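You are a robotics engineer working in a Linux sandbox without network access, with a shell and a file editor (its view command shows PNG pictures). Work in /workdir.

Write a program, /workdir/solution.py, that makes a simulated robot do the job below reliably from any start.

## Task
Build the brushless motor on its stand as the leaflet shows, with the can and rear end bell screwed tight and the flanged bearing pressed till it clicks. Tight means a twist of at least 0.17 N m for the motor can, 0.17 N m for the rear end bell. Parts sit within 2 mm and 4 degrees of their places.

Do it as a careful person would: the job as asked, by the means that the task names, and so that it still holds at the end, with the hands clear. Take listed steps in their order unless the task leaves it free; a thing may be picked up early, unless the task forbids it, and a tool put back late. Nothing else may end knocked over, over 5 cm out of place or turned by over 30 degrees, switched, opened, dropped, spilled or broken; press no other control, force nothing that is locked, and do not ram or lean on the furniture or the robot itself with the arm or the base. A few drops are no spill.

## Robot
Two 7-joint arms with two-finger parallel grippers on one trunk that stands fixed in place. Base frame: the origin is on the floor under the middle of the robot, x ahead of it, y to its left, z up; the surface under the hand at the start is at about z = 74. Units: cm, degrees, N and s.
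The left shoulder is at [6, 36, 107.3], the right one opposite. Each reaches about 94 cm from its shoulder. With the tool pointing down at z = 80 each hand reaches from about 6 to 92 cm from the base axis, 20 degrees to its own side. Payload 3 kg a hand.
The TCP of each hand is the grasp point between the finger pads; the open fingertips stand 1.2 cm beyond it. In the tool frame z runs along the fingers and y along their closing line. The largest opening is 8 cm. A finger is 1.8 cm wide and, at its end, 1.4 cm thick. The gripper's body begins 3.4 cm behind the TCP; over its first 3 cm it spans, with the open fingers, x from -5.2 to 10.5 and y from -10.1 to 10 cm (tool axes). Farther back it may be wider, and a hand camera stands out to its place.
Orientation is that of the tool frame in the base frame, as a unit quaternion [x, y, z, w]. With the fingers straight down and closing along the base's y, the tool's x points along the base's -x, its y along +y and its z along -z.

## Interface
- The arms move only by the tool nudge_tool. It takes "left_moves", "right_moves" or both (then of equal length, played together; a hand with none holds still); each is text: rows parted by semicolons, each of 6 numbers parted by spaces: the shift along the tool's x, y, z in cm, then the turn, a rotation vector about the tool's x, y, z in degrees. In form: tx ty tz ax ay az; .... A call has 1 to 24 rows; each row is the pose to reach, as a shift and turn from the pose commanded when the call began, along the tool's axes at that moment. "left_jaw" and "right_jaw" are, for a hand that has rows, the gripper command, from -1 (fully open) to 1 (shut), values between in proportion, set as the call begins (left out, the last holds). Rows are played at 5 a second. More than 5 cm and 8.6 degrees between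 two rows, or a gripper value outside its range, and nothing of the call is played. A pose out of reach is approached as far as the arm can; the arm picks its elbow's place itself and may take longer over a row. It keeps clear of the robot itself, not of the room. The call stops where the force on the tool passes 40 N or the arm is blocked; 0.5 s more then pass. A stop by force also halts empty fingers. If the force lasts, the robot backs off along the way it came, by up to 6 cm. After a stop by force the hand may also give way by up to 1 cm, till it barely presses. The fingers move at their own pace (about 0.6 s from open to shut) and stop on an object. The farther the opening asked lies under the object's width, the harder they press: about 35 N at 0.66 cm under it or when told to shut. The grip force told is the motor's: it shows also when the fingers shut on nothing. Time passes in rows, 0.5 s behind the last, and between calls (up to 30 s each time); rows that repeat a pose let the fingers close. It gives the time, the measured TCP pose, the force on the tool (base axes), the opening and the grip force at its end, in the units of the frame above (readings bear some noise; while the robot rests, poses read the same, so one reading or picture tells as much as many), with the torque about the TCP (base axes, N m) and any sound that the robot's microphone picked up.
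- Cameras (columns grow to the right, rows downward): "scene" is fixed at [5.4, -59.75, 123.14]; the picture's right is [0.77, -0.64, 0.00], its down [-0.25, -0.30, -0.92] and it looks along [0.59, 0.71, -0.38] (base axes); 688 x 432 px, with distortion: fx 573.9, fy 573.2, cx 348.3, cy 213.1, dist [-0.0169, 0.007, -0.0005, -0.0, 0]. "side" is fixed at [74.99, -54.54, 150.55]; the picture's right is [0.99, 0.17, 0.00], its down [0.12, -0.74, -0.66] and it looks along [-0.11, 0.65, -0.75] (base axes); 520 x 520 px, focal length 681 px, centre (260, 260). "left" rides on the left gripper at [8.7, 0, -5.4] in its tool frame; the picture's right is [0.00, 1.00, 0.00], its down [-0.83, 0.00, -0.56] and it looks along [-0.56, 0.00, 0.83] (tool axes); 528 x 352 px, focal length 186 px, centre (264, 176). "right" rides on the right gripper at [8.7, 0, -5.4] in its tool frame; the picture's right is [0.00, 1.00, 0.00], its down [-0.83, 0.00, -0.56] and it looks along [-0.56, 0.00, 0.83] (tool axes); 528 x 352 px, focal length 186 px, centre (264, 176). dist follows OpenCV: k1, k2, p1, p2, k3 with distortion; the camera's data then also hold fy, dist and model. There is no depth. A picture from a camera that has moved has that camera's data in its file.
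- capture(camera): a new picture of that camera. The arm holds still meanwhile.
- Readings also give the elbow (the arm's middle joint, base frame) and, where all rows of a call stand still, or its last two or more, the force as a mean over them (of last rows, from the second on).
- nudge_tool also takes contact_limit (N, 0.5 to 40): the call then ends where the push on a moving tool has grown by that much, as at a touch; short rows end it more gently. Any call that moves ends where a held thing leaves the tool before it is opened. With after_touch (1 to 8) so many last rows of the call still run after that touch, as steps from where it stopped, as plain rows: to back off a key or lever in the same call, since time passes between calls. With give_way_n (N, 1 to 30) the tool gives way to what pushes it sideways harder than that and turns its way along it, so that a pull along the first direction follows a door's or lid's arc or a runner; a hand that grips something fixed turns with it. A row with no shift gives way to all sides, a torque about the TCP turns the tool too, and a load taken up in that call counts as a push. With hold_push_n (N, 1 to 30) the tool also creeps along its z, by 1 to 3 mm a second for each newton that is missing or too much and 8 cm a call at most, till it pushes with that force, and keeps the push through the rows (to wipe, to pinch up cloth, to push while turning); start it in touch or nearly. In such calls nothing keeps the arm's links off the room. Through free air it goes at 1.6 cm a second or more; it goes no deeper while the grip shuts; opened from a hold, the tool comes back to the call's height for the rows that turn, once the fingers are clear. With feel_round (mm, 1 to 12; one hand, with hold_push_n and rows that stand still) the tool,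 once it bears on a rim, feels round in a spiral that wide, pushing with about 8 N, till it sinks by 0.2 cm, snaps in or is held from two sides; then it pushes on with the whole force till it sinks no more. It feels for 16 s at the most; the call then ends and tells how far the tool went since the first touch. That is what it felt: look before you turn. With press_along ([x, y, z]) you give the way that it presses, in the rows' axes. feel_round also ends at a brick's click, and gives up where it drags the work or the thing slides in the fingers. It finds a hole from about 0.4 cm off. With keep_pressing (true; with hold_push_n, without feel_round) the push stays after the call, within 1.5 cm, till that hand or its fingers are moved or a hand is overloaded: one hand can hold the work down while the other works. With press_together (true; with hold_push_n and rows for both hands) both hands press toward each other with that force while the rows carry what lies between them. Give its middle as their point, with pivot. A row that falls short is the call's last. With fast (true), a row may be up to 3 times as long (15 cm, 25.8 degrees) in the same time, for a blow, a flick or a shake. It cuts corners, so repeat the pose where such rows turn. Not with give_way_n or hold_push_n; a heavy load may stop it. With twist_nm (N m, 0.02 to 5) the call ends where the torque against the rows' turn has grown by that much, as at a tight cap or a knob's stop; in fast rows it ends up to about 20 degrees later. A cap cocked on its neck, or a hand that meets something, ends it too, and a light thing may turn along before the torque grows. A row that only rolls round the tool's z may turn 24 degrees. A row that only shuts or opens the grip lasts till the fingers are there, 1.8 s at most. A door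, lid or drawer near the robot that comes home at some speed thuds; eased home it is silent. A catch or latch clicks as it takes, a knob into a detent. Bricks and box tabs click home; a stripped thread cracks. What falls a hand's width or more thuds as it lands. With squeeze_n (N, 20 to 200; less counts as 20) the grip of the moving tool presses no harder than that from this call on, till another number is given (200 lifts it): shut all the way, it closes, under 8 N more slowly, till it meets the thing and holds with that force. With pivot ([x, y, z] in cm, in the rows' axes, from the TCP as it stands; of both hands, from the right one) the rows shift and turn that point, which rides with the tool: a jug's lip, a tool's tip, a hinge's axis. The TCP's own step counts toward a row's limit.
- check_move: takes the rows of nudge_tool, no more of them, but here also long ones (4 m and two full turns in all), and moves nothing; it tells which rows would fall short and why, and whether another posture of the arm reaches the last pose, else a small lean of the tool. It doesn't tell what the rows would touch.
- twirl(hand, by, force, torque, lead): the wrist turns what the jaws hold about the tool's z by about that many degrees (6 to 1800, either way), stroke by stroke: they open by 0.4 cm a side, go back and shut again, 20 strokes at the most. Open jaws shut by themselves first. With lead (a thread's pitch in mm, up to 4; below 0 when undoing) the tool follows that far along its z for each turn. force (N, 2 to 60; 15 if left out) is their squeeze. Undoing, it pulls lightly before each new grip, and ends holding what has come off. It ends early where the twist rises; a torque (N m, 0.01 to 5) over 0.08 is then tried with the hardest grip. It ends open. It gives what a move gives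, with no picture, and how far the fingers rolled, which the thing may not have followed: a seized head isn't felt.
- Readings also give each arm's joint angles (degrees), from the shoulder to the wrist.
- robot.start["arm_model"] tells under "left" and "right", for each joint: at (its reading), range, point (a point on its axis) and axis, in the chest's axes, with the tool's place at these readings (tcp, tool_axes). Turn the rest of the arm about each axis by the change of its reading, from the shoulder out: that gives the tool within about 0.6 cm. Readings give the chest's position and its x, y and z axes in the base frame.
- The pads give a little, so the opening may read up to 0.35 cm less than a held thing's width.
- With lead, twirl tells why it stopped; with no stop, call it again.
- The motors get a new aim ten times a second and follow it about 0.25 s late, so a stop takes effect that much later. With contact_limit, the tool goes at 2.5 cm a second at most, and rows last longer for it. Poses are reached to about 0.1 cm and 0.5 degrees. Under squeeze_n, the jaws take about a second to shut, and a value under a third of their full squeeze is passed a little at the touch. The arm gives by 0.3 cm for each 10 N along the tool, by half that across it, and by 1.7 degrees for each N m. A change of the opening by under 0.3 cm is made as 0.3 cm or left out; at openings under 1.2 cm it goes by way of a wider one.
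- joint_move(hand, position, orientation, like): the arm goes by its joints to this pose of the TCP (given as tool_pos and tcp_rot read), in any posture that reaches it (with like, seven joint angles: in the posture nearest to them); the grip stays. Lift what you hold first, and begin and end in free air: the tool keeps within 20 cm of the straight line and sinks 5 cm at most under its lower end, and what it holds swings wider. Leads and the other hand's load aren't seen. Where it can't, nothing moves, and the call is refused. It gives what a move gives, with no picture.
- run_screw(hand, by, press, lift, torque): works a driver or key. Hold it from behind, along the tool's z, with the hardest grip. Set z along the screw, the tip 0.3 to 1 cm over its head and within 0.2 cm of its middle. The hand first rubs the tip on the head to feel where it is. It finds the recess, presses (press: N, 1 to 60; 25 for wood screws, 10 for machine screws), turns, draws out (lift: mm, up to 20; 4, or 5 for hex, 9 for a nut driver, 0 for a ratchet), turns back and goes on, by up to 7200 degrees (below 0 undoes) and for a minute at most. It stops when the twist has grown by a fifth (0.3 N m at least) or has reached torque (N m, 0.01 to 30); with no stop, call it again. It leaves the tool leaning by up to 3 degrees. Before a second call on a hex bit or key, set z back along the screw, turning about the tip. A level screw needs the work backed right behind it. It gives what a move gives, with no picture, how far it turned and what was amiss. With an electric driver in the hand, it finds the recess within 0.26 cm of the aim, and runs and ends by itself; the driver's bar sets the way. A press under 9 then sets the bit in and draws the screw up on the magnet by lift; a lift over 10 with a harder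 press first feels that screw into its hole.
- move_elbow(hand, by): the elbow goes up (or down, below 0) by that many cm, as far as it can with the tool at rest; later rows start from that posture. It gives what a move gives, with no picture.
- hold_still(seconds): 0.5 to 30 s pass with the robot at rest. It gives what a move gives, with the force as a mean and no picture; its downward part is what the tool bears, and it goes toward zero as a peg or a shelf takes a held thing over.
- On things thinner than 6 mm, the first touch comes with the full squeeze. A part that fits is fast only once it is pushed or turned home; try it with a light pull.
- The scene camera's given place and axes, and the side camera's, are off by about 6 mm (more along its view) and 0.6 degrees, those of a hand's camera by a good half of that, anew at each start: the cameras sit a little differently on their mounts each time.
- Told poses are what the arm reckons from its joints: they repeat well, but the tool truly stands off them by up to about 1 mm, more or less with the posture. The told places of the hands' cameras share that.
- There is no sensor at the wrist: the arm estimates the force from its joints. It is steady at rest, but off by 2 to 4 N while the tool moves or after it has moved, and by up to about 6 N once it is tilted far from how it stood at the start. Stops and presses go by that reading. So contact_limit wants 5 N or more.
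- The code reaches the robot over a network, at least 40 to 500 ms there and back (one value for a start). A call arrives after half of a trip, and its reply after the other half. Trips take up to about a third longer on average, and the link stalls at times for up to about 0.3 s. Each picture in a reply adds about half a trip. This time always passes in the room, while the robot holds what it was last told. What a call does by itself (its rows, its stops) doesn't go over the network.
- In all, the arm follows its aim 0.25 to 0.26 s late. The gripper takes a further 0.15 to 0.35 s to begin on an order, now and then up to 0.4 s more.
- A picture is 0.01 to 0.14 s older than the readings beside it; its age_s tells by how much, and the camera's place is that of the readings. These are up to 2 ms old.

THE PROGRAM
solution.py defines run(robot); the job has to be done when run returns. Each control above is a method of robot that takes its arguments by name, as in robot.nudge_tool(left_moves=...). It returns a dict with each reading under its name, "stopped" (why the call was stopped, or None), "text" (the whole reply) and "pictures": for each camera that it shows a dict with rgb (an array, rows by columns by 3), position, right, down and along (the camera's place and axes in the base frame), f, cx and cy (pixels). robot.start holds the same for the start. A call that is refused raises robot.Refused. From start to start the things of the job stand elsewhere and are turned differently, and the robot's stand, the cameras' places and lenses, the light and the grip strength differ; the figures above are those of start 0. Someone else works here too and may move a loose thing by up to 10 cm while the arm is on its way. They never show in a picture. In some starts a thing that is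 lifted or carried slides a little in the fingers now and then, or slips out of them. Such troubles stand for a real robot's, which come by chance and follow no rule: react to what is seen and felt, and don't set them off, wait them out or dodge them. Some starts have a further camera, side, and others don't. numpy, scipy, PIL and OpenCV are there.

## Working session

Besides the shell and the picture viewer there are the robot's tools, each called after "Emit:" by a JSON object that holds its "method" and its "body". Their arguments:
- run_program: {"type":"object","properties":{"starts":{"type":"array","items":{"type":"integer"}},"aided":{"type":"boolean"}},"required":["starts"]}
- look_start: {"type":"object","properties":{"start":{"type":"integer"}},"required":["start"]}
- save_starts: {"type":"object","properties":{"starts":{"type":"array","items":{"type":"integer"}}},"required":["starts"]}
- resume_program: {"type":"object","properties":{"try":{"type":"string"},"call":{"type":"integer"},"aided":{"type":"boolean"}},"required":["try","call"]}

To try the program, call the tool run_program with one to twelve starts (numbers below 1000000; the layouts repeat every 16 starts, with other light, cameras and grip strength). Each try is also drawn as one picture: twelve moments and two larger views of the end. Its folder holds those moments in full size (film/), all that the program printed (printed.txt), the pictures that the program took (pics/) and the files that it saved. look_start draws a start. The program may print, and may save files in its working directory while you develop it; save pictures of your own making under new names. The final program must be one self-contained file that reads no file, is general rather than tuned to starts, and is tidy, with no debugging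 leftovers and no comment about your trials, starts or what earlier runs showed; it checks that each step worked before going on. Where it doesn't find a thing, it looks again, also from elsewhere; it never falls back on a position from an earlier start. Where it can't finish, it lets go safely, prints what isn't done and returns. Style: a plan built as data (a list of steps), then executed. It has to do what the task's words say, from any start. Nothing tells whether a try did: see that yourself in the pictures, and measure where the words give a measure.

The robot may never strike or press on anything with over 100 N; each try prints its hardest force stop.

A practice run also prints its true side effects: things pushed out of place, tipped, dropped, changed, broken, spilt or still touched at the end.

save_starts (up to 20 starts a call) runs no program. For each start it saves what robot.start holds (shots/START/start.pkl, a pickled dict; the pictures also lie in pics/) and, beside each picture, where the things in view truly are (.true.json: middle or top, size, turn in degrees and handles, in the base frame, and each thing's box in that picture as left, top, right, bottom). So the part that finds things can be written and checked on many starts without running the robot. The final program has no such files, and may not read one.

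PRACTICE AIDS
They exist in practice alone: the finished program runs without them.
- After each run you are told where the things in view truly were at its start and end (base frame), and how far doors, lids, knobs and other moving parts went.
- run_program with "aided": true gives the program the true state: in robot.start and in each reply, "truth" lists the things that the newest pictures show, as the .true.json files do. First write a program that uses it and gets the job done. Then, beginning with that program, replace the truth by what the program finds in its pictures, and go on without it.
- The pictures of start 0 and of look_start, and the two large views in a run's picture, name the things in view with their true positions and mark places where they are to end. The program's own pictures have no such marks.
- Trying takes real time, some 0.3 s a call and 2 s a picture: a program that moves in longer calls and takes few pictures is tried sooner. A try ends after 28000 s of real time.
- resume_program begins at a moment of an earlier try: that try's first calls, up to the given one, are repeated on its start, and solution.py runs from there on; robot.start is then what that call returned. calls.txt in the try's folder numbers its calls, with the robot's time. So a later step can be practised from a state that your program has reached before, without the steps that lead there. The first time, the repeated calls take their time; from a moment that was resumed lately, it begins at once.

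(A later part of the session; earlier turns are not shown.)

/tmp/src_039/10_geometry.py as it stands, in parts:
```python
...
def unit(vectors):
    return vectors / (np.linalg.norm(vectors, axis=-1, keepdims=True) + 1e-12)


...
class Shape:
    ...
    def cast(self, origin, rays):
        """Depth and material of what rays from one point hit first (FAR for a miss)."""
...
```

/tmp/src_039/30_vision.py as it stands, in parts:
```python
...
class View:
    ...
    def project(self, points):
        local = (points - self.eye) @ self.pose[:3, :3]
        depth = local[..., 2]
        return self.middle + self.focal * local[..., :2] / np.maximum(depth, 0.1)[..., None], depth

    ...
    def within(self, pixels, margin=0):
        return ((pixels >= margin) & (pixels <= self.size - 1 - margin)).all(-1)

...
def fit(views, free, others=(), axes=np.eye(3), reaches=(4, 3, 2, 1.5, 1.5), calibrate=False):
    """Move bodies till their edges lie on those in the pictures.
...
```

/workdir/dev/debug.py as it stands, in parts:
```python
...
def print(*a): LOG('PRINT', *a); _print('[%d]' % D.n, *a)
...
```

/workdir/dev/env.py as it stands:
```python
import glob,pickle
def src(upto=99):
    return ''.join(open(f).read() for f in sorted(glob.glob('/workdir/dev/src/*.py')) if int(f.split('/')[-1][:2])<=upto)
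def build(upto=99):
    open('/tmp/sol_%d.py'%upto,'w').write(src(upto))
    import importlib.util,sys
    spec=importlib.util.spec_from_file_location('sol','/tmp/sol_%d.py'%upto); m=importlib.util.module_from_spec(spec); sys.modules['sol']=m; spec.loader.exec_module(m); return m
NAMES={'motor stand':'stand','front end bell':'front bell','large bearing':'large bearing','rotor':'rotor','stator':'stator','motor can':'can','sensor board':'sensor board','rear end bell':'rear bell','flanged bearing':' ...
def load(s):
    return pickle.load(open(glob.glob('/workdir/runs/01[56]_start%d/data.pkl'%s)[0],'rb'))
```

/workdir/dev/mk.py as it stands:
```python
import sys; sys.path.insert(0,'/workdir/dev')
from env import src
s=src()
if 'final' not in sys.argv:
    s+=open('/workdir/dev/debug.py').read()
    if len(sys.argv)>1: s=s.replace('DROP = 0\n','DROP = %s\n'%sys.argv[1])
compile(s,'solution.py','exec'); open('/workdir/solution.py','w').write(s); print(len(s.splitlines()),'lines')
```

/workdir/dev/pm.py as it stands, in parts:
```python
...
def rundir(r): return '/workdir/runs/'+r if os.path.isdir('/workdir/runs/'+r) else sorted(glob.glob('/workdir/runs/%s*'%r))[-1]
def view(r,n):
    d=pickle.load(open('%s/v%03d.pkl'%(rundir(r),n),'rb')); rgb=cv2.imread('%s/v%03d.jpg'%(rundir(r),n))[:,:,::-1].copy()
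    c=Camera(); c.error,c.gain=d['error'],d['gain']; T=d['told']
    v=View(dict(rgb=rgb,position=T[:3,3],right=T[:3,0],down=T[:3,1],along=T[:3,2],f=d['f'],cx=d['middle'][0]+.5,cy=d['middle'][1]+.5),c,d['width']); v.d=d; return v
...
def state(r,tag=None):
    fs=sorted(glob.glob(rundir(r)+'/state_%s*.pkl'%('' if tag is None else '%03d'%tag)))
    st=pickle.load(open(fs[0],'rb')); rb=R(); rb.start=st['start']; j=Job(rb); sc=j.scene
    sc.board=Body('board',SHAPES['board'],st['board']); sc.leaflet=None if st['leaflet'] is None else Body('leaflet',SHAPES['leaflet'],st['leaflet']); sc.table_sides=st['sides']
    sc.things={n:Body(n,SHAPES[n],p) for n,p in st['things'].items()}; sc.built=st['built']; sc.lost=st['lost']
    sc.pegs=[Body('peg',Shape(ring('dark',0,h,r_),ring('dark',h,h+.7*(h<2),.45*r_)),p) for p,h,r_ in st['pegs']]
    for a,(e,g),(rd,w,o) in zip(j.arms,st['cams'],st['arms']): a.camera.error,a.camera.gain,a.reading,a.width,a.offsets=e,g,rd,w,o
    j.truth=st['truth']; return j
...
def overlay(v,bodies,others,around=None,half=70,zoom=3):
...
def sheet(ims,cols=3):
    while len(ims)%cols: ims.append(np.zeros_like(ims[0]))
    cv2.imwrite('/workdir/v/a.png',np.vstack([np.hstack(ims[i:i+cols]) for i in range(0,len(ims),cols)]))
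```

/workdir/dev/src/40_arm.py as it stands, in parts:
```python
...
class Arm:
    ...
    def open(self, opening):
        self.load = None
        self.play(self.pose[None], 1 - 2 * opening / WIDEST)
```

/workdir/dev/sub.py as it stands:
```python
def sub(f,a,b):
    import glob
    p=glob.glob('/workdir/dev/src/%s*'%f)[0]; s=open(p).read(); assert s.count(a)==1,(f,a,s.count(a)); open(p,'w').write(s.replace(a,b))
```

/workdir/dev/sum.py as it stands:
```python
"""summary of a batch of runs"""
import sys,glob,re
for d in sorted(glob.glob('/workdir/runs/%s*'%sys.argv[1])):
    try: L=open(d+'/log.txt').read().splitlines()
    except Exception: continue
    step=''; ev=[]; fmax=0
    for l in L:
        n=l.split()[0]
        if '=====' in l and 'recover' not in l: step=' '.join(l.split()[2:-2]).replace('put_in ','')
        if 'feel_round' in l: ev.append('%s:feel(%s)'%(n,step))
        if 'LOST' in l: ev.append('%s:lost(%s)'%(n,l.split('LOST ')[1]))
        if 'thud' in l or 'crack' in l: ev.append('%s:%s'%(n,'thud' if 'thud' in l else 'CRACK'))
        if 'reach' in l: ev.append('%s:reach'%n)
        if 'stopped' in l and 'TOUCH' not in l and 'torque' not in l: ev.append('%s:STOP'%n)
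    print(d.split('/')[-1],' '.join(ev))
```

```bash
cd /workdir/dev; python - <<'E'
from sub import sub
sub('60','''            fit([view], [([load], [sideways, 0.03, 0.15, 0.5, 3, 0.5])], others, axes, (6, 4, 2, 1.5))''',
'''            spin = 3 if load.name == "front bell" else 0.5
            fit([view], [([load], [sideways, 0.03, 0.15, 0.5, 3, spin])], others, axes, (6, 4, 2, 1.5))''')
E
grep -H "SEATED True \(stator\|large\)" ../runs/03[3-8]*/log.txt ../runs/042*/log.txt | grep -o "runs/[^/]*\|SEATED True [a-z]*\|true tilt [0-9]*" | paste - - - | awk '{print $4,$7}' | sort | uniq -c
cat > q.py <<'E'
from pm import *
ims=[]
for r in ('042_start38','039_start38','035_start6'):
    L=open(rundir(r)+'/log.txt').read().splitlines()
    ns=[int(l.split()[0]) for l in L if ' sight True stator' in l or 'SEATED True stator' in l]
    for n in (ns[0],ns[2],ns[3],ns[-1]):
        v=view(r,n); ims.append(overlay(v,[],[],around=v.d['things']['stator'][:3,3],half=65,zoom=3))
sheet(ims,4)
E
python q.py
```

```text
     33 large 0
      2 large 180
     27 stator 0
      1 stator 180
```

View /workdir/v/a.png

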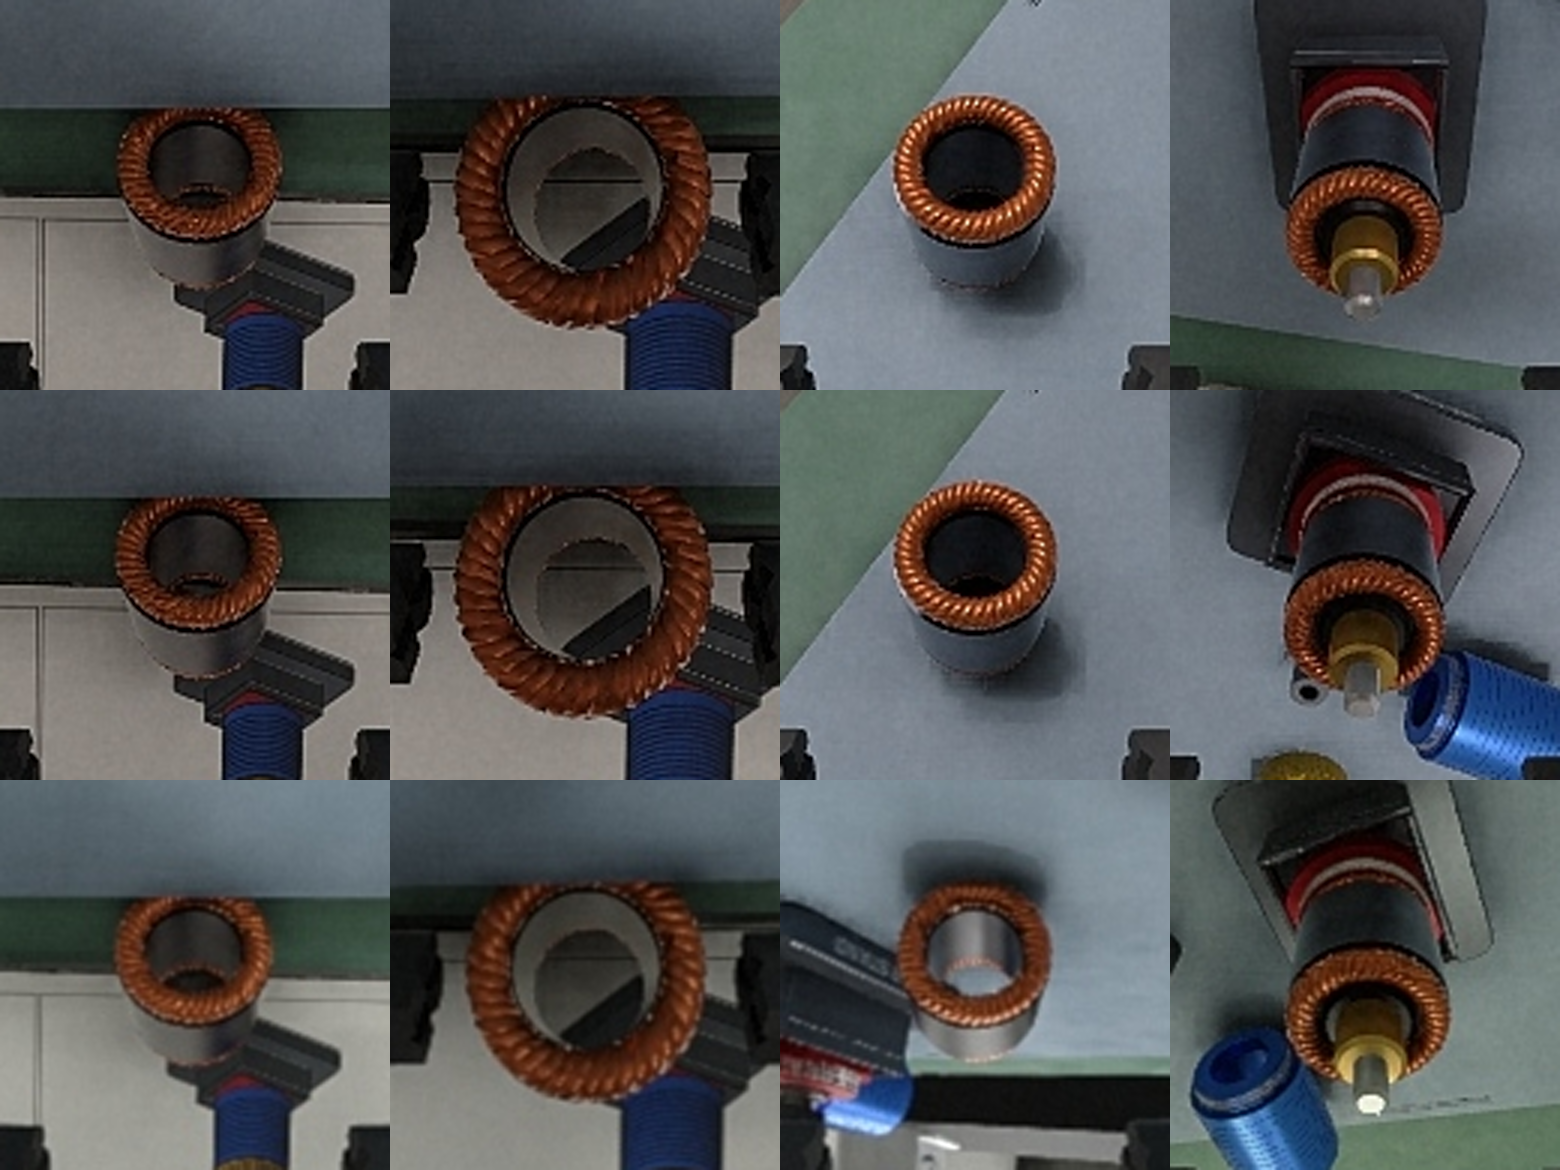

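```bash
cd /workdir/dev; grep -H "SEATED True \(stator\|large\).*tilt 180" ../runs/03[3-8]*/log.txt ../runs/042*/log.txt | cut -c1-150
cat > q.py <<'E'
from pm import *
ims=[]
for f in sorted(glob.glob('/workdir/runs/03[3-8]*/log.txt')):
    r=f.split('/')[-2]; L=open(f).read().splitlines()
    for name,half,z in (('stator',48,6),('large bearing',24,12)):
        if any('SEATED True '+name in l and 'true tilt 180' in l for l in L):
            ns=[(int(l.split()[0]),l) for l in L if ' sight True '+name in l]
            a=[n for n,l in ns if 'true tilt 0 ' in l]; b=[n for n,l in ns if 'true tilt 180' in l]
            print(r,name,a,b)
            for n in a[:1]+b[-3:-2]:
                v=view(r,n); ims.append(overlay(v,[],[],around=v.d['things'][name][:3,3],half=half,zoom=z)[::3,::3].repeat(2,0).repeat(2,1))
sheet(ims,2)
E
python q.py
```

```text
../runs/038_start16/log.txt:174 SEATED True large bearing est [48.15 -5.49 79.64] tilt 0.0 ERR [-0.05  0.21  0.14] true tilt 180 ['0.72/266'] [48.2, -
../runs/038_start17/log.txt:146 SEATED True large bearing est [58.18  0.61 79.66] tilt 0.0 ERR [0.08 0.01 0.16] true tilt 180 ['0.88/252'] [58.1, 0.6,
../runs/042_start38/log.txt:133 SEATED True stator est [66.41 -1.25 81.99] tilt 0.0 ERR [ 0.01  0.15 -0.01] true tilt 180 ['0.47/165'] [66.4, -1.4, 82
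038_start16 large bearing [121, 123, 125] [156, 158, 160]
038_start17 large bearing [88, 90, 92] [111, 113, 129, 131, 133]
```

View /workdir/v/a.png

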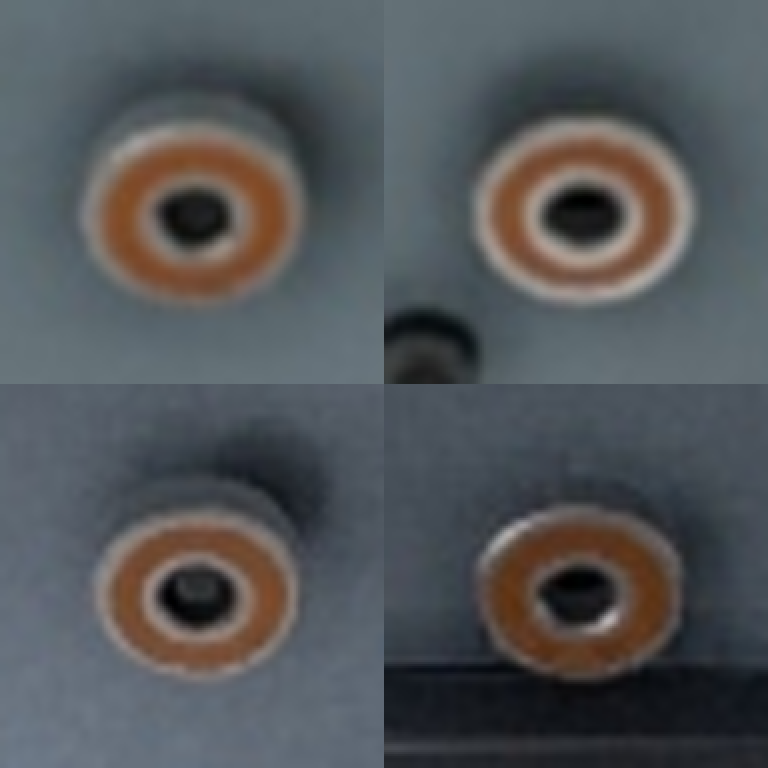

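```bash
cd /workdir/dev; cat > q.py <<'E'
from pm import *
c=[]
for r in ('042_start38','039_start38','035_start6','035_start7','039_start39','036_start7'):
    j=state(r); b=j.scene.things['stator']; L=open(rundir(r)+'/log.txt').read().splitlines()
    end=[int(l.split()[0]) for l in L if 'PICK stator' in l][0]
    for f in sorted(glob.glob(rundir(r)+'/v*.pkl')):
        n=int(f[-7:-4])
        if n>end+3: break
        v=view(r,n); px,d=v.project(b.centre)
        if v.within(px,25) and d>3 and v.cast(px[None],v.hand)[0][0]>d:
            c.append((np.linalg.norm(np.cross(unit(b.centre-v.eye),b.axis))**3/d,r,n,b.centre))
c.sort(key=lambda x:-x[0]); print([(x[1],x[2]) for x in c[:8]])
sheet([overlay(view(r,n),[],[],around=p,half=50,zoom=4) for _,r,n,p in c[:8]],4)
E
python q.py
```

```text
Traceback (most recent call last):
  File "/workdir/dev/q.py", line 5, in <module>
    end=[int(l.split()[0]) for l in L if 'PICK stator' in l][0]
        ~~~~~~~~~~~~~~~~~~~~~~~~~~~~~~~~~~~~~~~~~~~~~~~~~~~~^^^
IndexError: list index out of range
```

View /workdir/v/a.png

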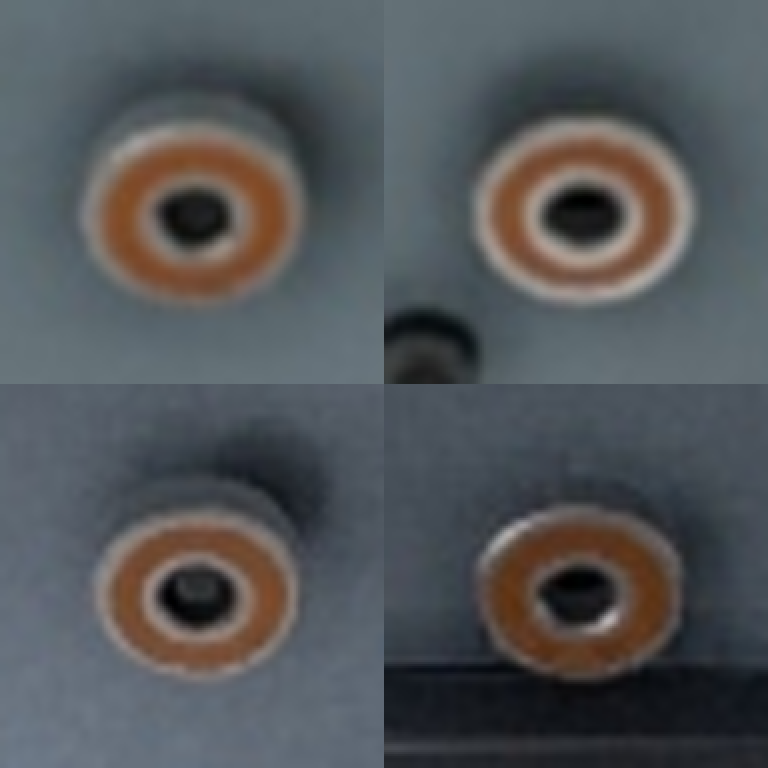

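```bash
cd /workdir/dev; sed -i "s/,'036_start7'//; s/in l\]\[0\]$/in l]+[100]; end=end[0]/" q.py; python q.py
```

```text
[('039_start39', 84), ('035_start7', 69), ('039_start39', 82), ('035_start7', 67), ('039_start39', 80), ('035_start7', 65), ('039_start39', 111), ('035_start7', 123)]
```

View /workdir/v/a.png

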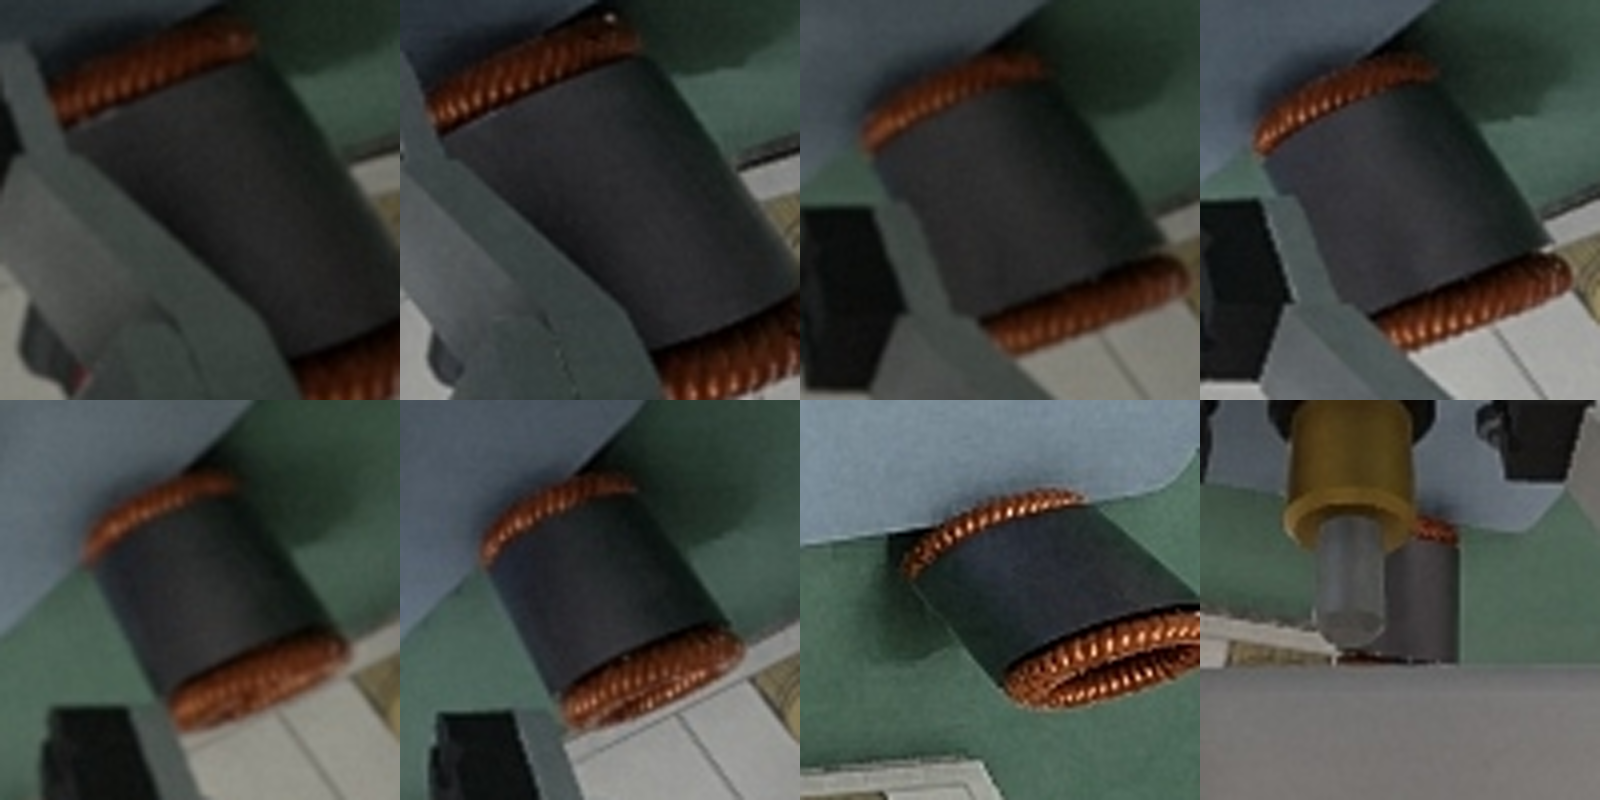

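```bash
cd /workdir/dev; python mk.py
```

```text
2119 lines
```

Emit:
{"method": "run_program", "body": {"starts": [40,41,42,43,44,45,46,47,48,49,50,51]}}

```text
start 40: the program ran to its end; ended at 944 s after 453 calls; force stops 0; side effects: none; picture: runs/043_start40/film.png
truly, at the start (base frame, cm): motor stand middle [55.4, -4.2, 76.7], turned 45.0 degrees; front end bell middle [80.6, 8.0, 75.3], turned -154.0 degrees; large bearing middle [71.4, 16.2, 75.7], turned -80.0 degrees; rotor middle [63.3, 7.2, 79.8], turned -80.0 degrees; stator middle [57.9, 15.7, 77.2], turned -107.0 degrees; sensor board middle [77.2, -17.3, 75.9], turned -80.0 degrees; motor can middle [70.7, 4.8, 77.3], turned 142.0 degrees; rear end bell middle [57.0, -15.1, 75.7], turned -66.0 degrees; flanged bearing middle [67.8, -18.9, 75.7], turned -80.0 degrees; blue parts board middle [66.9, -1.9, 75.6], turned -80.0 degrees
truly, at the end (base frame, cm): motor stand middle [55.6, -4.0, 76.7], turned 41.0 degrees; front end bell middle [55.6, -4.0, 78.8], turned -141.0 degrees; large bearing middle [55.6, -4.0, 79.5], turned -85.0 degrees; rotor middle [55.6, -4.0, 81.6], turned -82.0 degrees; stator middle [55.6, -4.1, 82.0], turned -65.0 degrees; sensor board middle [55.6, -4.0, 85.5], turned -83.0 degrees; motor can middle [55.6, -4.0, 82.1], turned -61.0 degrees; rear end bell middle [55.6, -4.0, 85.5], turned -62.0 degrees; flanged bearing middle [55.6, -4.0, 86.5], turned -79.0 degrees
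[99] Trouble: the stator slipped out of the fingers
[128] Trouble: the stator slipped out of the fingers
[453] The motor is built.

start 41: the program ran to its end; ended at 824 s after 492 calls; force stops 0; side effects: none; picture: runs/043_start41/film.png
truly, at the start (base frame, cm): motor stand middle [46.7, -5.8, 76.7], turned 72.0 degrees; front end bell middle [74.2, 11.8, 75.6], turned -27.0 degrees; large bearing middle [69.0, 20.5, 75.7], turned -98.0 degrees; rotor middle [58.5, 14.4, 79.8], turned -98.0 degrees; stator middle [65.9, 12.6, 77.2], turned 78.0 degrees; sensor board middle [64.1, -13.2, 75.9], turned -98.0 degrees; motor can middle [73.7, 1.2, 77.1], turned -30.0 degrees; rear end bell middle [51.9, 9.3, 75.7], turned -4.0 degrees; flanged bearing middle [54.7, -11.8, 75.7], turned -98.0 degrees; blue parts board middle [59.1, 4.7, 75.6], turned -98.0 degrees; motor leaflet middle [89.5, 2.5, 87.3], turned -89.0 degrees
truly, at the end (base frame, cm): motor stand middle [46.8, -5.7, 76.7], turned 67.0 degrees; front end bell middle [46.8, -5.7, 78.8], turned -116.0 degrees; large bearing middle [46.8, -5.7, 79.5], turned -105.0 degrees; rotor middle [46.8, -5.7, 81.6], turned -108.0 degrees; stator middle [46.8, -5.7, 82.0], turned 70.0 degrees; sensor board middle [46.8, -5.6, 85.5], turned -105.0 degrees; motor can middle [46.8, -5.7, 82.1], turned 123.0 degrees; rear end bell middle [46.8, -5.7, 85.5], turned -9.0 degrees; flanged bearing middle [46.8, -5.7, 86.5], turned -100.0 degrees
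[492] The motor is built.

start 42: the program ran to its end; ended at 803 s after 447 calls; force stops 0; side effects: none; picture: runs/043_start42/film.png
truly, at the start (base frame, cm): motor stand middle [73.2, 5.1, 76.7], turned -30.0 degrees; front end bell middle [57.6, 29.6, 75.6], turned 176.0 degrees; large bearing middle [75.4, 30.3, 75.7], turned -97.0 degrees; rotor middle [65.1, 24.0, 79.8], turned -97.0 degrees; stator middle [68.9, 39.9, 76.0], turned -1.0 degrees; sensor board middle [71.3, -3.4, 75.9], turned -97.0 degrees; motor can middle [80.5, 23.2, 77.3], turned -175.0 degrees; rear end bell middle [60.9, 8.7, 75.7], turned -79.0 degrees; flanged bearing middle [61.9, -2.3, 75.7], turned -97.0 degrees
truly, at the end (base frame, cm): motor stand middle [73.1, 5.0, 76.7], turned -32.0 degrees; front end bell middle [73.1, 5.0, 78.8], turned 146.0 degrees; large bearing middle [73.1, 5.0, 79.5], turned -97.0 degrees; rotor middle [73.1, 5.0, 81.6], turned -101.0 degrees; stator middle [73.0, 5.0, 82.0], turned -52.0 degrees; sensor board middle [73.0, 5.0, 85.5], turned -129.0 degrees; motor can middle [73.1, 5.0, 82.1], turned 83.0 degrees; rear end bell middle [73.1, 5.0, 85.5], turned -80.0 degrees; flanged bearing middle [73.1, 5.0, 86.5], turned -97.0 degrees
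[111] Trouble: the stator slipped out of the fingers
[447] The motor is built.

start 43: the program ran to its end; ended at 824 s after 454 calls; force stops 0; side effects: none; picture: runs/043_start43/film.png
truly, at the start (base frame, cm): motor stand middle [67.2, -3.3, 76.7], turned -2.0 degrees; front end bell middle [57.5, 16.2, 75.5], turned 90.0 degrees; large bearing middle [72.1, 12.2, 75.7], turned -89.0 degrees; rotor middle [62.8, 4.5, 79.8], turned -89.0 degrees; stator middle [54.5, 2.1, 77.2], turned 49.0 degrees; sensor board middle [72.9, -21.8, 75.9], turned -89.0 degrees; motor can middle [68.7, -14.2, 77.3], turned 107.0 degrees; rear end bell middle [57.8, -9.5, 75.7], turned 103.0 degrees; flanged bearing middle [63.4, -22.0, 75.7], turned -89.0 degrees; blue parts board middle [65.0, -5.0, 75.6], turned -89.0 degrees
truly, at the end (base frame, cm): motor stand middle [67.2, -3.4, 76.7], turned -4.0 degrees; front end bell middle [67.3, -3.4, 78.8], turned 174.0 degrees; large bearing middle [67.3, -3.4, 79.5], turned -91.0 degrees; rotor middle [67.3, -3.4, 81.6], turned -92.0 degrees; stator middle [67.3, -3.5, 82.0], turned 48.0 degrees; sensor board middle [67.3, -3.4, 85.5], turned -86.0 degrees; motor can middle [67.3, -3.4, 82.1], turned 55.0 degrees; rear end bell middle [67.3, -3.4, 85.5], turned 103.0 degrees; flanged bearing middle [67.3, -3.4, 86.5], turned -86.0 degrees
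[419] Trouble: the flanged bearing does not sit right
[454] The motor is built.

start 44: the program ran to its end; ended at 824 s after 422 calls; force stops 0; side effects: none; picture: runs/043_start44/film.png
truly, at the start (base frame, cm): motor stand middle [78.8, 11.6, 76.7], turned 4.0 degrees; front end bell middle [57.6, 10.4, 75.6], turned -142.0 degrees; large bearing middle [74.9, 21.9, 75.7], turned -95.0 degrees; rotor middle [64.8, 15.2, 79.8], turned -95.0 degrees; stator middle [58.6, 22.1, 77.2], turned -121.0 degrees; sensor board middle [72.1, -11.9, 75.9], turned -95.0 degrees; motor can middle [61.3, 2.6, 77.3], turned 71.0 degrees; rear end bell middle [55.9, -5.4, 75.7], turned -78.0 degrees; flanged bearing middle [62.6, -11.2, 75.7], turned -95.0 degrees; blue parts board middle [66.0, 5.6, 75.6], turned -95.0 degrees
truly, at the end (base frame, cm): motor stand middle [79.0, 11.5, 76.7], turned -36.0 degrees; front end bell middle [79.0, 11.5, 78.8], turned 141.0 degrees; large bearing middle [79.0, 11.5, 79.5], turned -135.0 degrees; rotor middle [79.0, 11.5, 81.6], turned -140.0 degrees; stator middle [79.0, 11.5, 82.0], turned -164.0 degrees; sensor board middle [79.0, 11.5, 85.5], turned -103.0 degrees; motor can middle [79.0, 11.5, 82.1], turned -15.0 degrees; rear end bell middle [79.0, 11.5, 85.5], turned -85.0 degrees; flanged bearing middle [79.0, 11.5, 86.5], turned -94.0 degrees
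[422] The motor is built.

start 45: the program ran to its end; ended at 875 s after 510 calls; force stops 0; side effects: none; picture: runs/043_start45/film.png
truly, at the start (base frame, cm): motor stand middle [58.3, 31.4, 76.7], turned -139.0 degrees; front end bell middle [54.1, 18.0, 75.6], turned -61.0 degrees; large bearing middle [70.0, 32.7, 75.7], turned -80.0 degrees; rotor middle [62.0, 23.6, 79.8], turned -80.0 degrees; stator middle [72.4, 25.0, 77.2], turned -11.0 degrees; sensor board middle [76.1, -0.8, 75.9], turned -80.0 degrees; motor can middle [80.6, 10.2, 77.3], turned 60.0 degrees; rear end bell middle [58.3, 1.9, 75.7], turned 97.0 degrees; flanged bearing middle [66.7, -2.5, 75.7], turned -80.0 degrees; blue parts board middle [65.7, 14.6, 75.6], turned -80.0 degrees
truly, at the end (base frame, cm): motor stand middle [58.2, 31.4, 76.7], turned -162.0 degrees; front end bell middle [58.2, 31.4, 78.8], turned -165.0 degrees; large bearing middle [58.2, 31.4, 79.5], turned -108.0 degrees; rotor middle [58.2, 31.4, 81.6], turned -106.0 degrees; stator middle [58.3, 31.4, 82.0], turned -38.0 degrees; sensor board middle [58.3, 31.4, 85.5], turned -98.0 degrees; motor can middle [58.2, 31.4, 82.1], turned -146.0 degrees; rear end bell middle [58.2, 31.4, 85.5], turned 87.0 degrees; flanged bearing middle [58.2, 31.4, 86.5], turned -80.0 degrees
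[510] The motor is built.

start 46: the program ran to its end; ended at 1020 s after 513 calls; force stops 0; side effects: none; picture: runs/043_start46/film.png
truly, at the start (base frame, cm): motor stand middle [52.8, 16.0, 76.7], turned -173.0 degrees; front end bell middle [53.1, -5.3, 75.6], turned -102.0 degrees; large bearing middle [70.1, 16.1, 75.7], turned -89.0 degrees; rotor middle [60.8, 8.4, 79.8], turned -89.0 degrees; stator middle [75.0, 8.5, 77.2], turned 90.0 degrees; sensor board middle [70.9, -17.9, 75.9], turned -89.0 degrees; motor can middle [52.8, 3.4, 77.3], turned 136.0 degrees; rear end bell middle [78.7, -14.1, 75.4], turned -39.0 degrees; flanged bearing middle [61.4, -18.1, 75.7], turned -89.0 degrees; blue parts board middle [63.0, -1.1, 75.6], turned -89.0 degrees
truly, at the end (base frame, cm): motor stand middle [53.0, 16.2, 76.7], turned -175.0 degrees; front end bell middle [53.1, 16.2, 78.8], turned -178.0 degrees; large bearing middle [53.1, 16.2, 79.5], turned -100.0 degrees; rotor middle [53.1, 16.3, 81.6], turned -99.0 degrees; stator middle [53.1, 16.3, 82.0], turned 64.0 degrees; sensor board middle [53.1, 16.3, 85.5], turned -90.0 degrees; motor can middle [53.1, 16.2, 82.1], turned 62.0 degrees; rear end bell middle [53.1, 16.2, 85.5], turned -46.0 degrees; flanged bearing middle [53.1, 16.2, 86.5], turned -94.0 degrees
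[56] Trouble: the large bearing slipped out of the fingers
[115] Trouble: the stator is not where it was
[513] The motor is built.

start 47: the program ran to its end; ended at 1002 s after 523 calls; force stops 0; side effects: none; picture: runs/043_start47/film.png
truly, at the start (base frame, cm): motor stand middle [59.4, -1.7, 76.7], turned 54.0 degrees; front end bell middle [75.5, 11.2, 75.6], turned -73.0 degrees; large bearing middle [69.9, 14.4, 75.7], turned -91.0 degrees; rotor middle [60.3, 7.0, 79.8], turned -91.0 degrees; stator middle [60.4, 14.5, 77.2], turned -91.0 degrees; sensor board middle [69.5, -19.6, 75.9], turned -91.0 degrees; motor can middle [71.1, 0.1, 77.3], turned 140.0 degrees; rear end bell middle [52.4, 13.5, 75.7], turned 9.0 degrees; flanged bearing middle [60.0, -19.5, 75.7], turned -91.0 degrees; blue parts board middle [62.2, -2.6, 75.6], turned -91.0 degrees
truly, at the end (base frame, cm): motor stand middle [59.4, -1.7, 76.7], turned 52.0 degrees; front end bell middle [59.4, -1.7, 78.8], turned -130.0 degrees; large bearing middle [59.4, -1.8, 79.5], turned -95.0 degrees; rotor middle [59.4, -1.8, 81.6], turned -87.0 degrees; stator middle [59.3, -1.7, 82.0], turned -95.0 degrees; sensor board middle [59.4, -1.8, 85.5], turned -95.0 degrees; motor can middle [59.4, -1.7, 82.1], turned 17.0 degrees; rear end bell middle [59.4, -1.7, 85.5], turned 13.0 degrees; flanged bearing middle [59.4, -1.7, 86.5], turned -90.0 degrees
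[523] The motor is built.

start 48: the program ran to its end; ended at 806 s after 399 calls; force stops 0; side effects: none; picture: runs/043_start48/film.png
truly, at the start (base frame, cm): motor stand middle [48.2, -5.6, 76.7], turned 50.0 degrees; front end bell middle [60.2, 5.3, 75.6], turned 7.0 degrees; large bearing middle [66.7, 21.6, 75.7], turned -88.0 degrees; rotor middle [57.5, 13.8, 79.8], turned -88.0 degrees; stator middle [67.4, 3.9, 77.2], turned -51.0 degrees; sensor board middle [67.7, -12.4, 75.9], turned -88.0 degrees; motor can middle [78.6, -16.0, 76.5], turned 14.0 degrees; rear end bell middle [74.8, 16.0, 75.4], turned 122.0 degrees; flanged bearing middle [58.2, -12.6, 75.7], turned -88.0 degrees; blue parts board middle [59.7, 4.4, 75.6], turned -88.0 degrees; motor leaflet middle [91.6, -6.0, 87.3], turned -94.0 degrees
truly, at the end (base frame, cm): motor stand middle [48.0, -5.7, 76.7], turned 25.0 degrees; front end bell middle [48.0, -5.7, 78.8], turned 24.0 degrees; large bearing middle [48.0, -5.7, 79.5], turned -117.0 degrees; rotor middle [48.0, -5.7, 81.6], turned -112.0 degrees; stator middle [48.0, -5.7, 82.0], turned -75.0 degrees; sensor board middle [48.0, -5.7, 85.5], turned -104.0 degrees; motor can middle [48.0, -5.7, 82.1], turned 110.0 degrees; rear end bell middle [48.0, -5.7, 85.5], turned 109.0 degrees; flanged bearing middle [48.0, -5.7, 86.5], turned -93.0 degrees
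[399] The motor is built.

start 49: the program ran to its end; ended at 896 s after 572 calls; force stops 0; side effects: none; picture: runs/043_start49/film.png
truly, at the start (base frame, cm): motor stand middle [58.1, 0.6, 76.7], turned 95.0 degrees; front end bell middle [48.9, 14.2, 75.6], turned 177.0 degrees; large bearing middle [54.9, 10.7, 75.7], turned -89.0 degrees; rotor middle [45.5, 3.1, 79.8], turned -89.0 degrees; stator middle [39.0, -12.7, 77.2], turned 52.0 degrees; sensor board middle [55.5, -23.3, 75.9], turned -89.0 degrees; motor can middle [60.3, -15.4, 77.3], turned -1.0 degrees; rear end bell middle [38.7, -21.3, 75.7], turned -127.0 degrees; flanged bearing middle [46.0, -23.4, 75.7], turned -89.0 degrees; blue parts board middle [47.7, -6.4, 75.6], turned -89.0 degrees; motor leaflet middle [79.5, -11.4, 87.3], turned -91.0 degrees
truly, at the end (base frame, cm): motor stand middle [58.1, 0.5, 76.7], turned 92.0 degrees; front end bell middle [58.1, 0.5, 78.8], turned 89.0 degrees; large bearing middle [58.1, 0.5, 79.5], turned -97.0 degrees; rotor middle [58.1, 0.5, 81.6], turned -93.0 degrees; stator middle [58.0, 0.5, 82.0], turned 48.0 degrees; sensor board middle [58.1, 0.5, 85.5], turned -86.0 degrees; motor can middle [58.1, 0.5, 82.1], turned 120.0 degrees; rear end bell middle [58.1, 0.5, 85.5], turned -123.0 degrees; flanged bearing middle [58.1, 0.5, 86.5], turned -87.0 degrees
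[312] Trouble: the rear bell is not where it was
[572] The motor is built.

start 50: the program ran to its end; ended at 792 s after 444 calls; force stops 0; side effects: none; picture: runs/043_start50/film.png
truly, at the start (base frame, cm): motor stand middle [64.1, 1.4, 76.7], turned 53.0 degrees; front end bell middle [81.5, 17.3, 75.5], turned -19.0 degrees; large bearing middle [74.6, 25.6, 75.7], turned -91.0 degrees; rotor middle [65.0, 18.2, 79.8], turned -91.0 degrees; stator middle [61.9, 28.2, 77.2], turned 15.0 degrees; sensor board middle [74.2, -8.4, 75.9], turned -91.0 degrees; motor can middle [88.0, -3.5, 76.5], turned 132.0 degrees; rear end bell middle [56.7, 13.7, 75.7], turned -177.0 degrees; flanged bearing middle [64.7, -8.3, 75.7], turned -91.0 degrees; blue parts board middle [66.9, 8.7, 75.6], turned -91.0 degrees
truly, at the end (base frame, cm): motor stand middle [64.1, 1.3, 76.7], turned 48.0 degrees; front end bell middle [64.1, 1.3, 78.8], turned -134.0 degrees; large bearing middle [64.1, 1.3, 79.5], turned -100.0 degrees; rotor middle [64.1, 1.3, 81.6], turned -95.0 degrees; stator middle [64.1, 1.2, 82.0], turned 16.0 degrees; sensor board middle [64.1, 1.3, 85.5], turned -93.0 degrees; motor can middle [64.1, 1.3, 82.1], turned -44.0 degrees; rear end bell middle [64.1, 1.3, 85.5], turned -176.0 degrees; flanged bearing middle [64.1, 1.3, 86.5], turned -91.0 degrees
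[444] The motor is built.

start 51: the program ran to its end; ended at 926 s after 487 calls; force stops 0; side effects: none; picture: runs/043_start51/film.png
truly, at the start (base frame, cm): motor stand middle [59.5, -8.0, 76.7], turned 56.0 degrees; front end bell middle [59.0, 2.5, 75.6], turned 9.0 degrees; large bearing middle [77.6, 27.1, 75.7], turned -89.0 degrees; rotor middle [68.2, 19.5, 79.8], turned -89.0 degrees; stator middle [65.8, 30.3, 77.2], turned 140.0 degrees; sensor board middle [78.0, -6.9, 75.9], turned -89.0 degrees; motor can middle [60.9, 13.5, 77.3], turned 135.0 degrees; rear end bell middle [85.2, -9.2, 75.4], turned 0.0 degrees; flanged bearing middle [68.5, -7.0, 75.7], turned -89.0 degrees; blue parts board middle [70.3, 10.0, 75.6], turned -89.0 degrees
truly, at the end (base frame, cm): motor stand middle [59.6, -8.0, 76.7], turned 51.0 degrees; front end bell middle [59.6, -8.0, 78.8], turned 48.0 degrees; large bearing middle [59.6, -8.0, 79.5], turned -97.0 degrees; rotor middle [59.6, -8.0, 81.6], turned -97.0 degrees; stator middle [59.6, -8.0, 82.0], turned 129.0 degrees; sensor board middle [59.6, -8.0, 85.5], turned -90.0 degrees; motor can middle [59.6, -8.0, 82.1], turned -135.0 degrees; rear end bell middle [59.6, -8.0, 85.5], turned -46.0 degrees; flanged bearing middle [59.6, -8.0, 86.5], turned -92.0 degrees
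[487] The motor is built.
```

```bash
cd /workdir/dev; python sum.py 043; cat > wr.py <<'E'
import glob,sys
for d in sorted(glob.glob('/workdir/runs/%s*'%sys.argv[1])):
    w=[l.split() for l in open(d+'/log.txt') if 'WRING' in l]
    print(d[14:],' '.join('%.2f%s'%(float(a[2])-float(b[2]),'(%s)'%b[6] if float(a[2])-float(b[2])>.22 else '') for a,b in zip(w[::2],w[1::2])))
E
python wr.py 043
```

```text
043_start40 47:feel(front bell) 47:STOP 99:thud 99:STOP 99:lost(stator) 128:STOP 128:lost(stator)
043_start41 
043_start42 111:thud 111:STOP 111:lost(stator)
043_start43 
043_start44 25:lost(can)
043_start45 46:feel(front bell) 46:STOP
043_start46 56:STOP 56:lost(large bearing) 115:lost(stator)
043_start47 
043_start48 
043_start49 312:lost(rear bell)
043_start50 
043_start51 48:feel(front bell) 48:STOP
043_start40 0.45(0.00) 0.41(0.00)
043_start41 0.01 0.10 0.53(0.00) 0.00 0.49(0.00)
043_start42 0.49(0.00) 0.41(0.00)
043_start43 0.04 0.00 0.46(0.00) 0.45(0.00)
043_start44 0.58(0.00) 0.68(0.00)
043_start45 -0.12 0.59(0.00) 0.05 0.14 0.14 0.63(0.00)
043_start46 0.00 0.08 0.29(0.00) 0.44(0.00)
043_start47 0.01 -0.03 0.21 0.38(0.00) 0.02 0.45(0.00)
043_start48 0.64(0.00) 0.72(0.00)
043_start49 0.17 0.00 0.58(0.00) 0.01 0.10 -0.05 0.66(0.00)
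043_start50 0.65(0.00) 0.05 0.09 0.51(0.00)
043_start51 -0.05 -0.05 0.44(0.00) 0.00 0.42(0.00)
```

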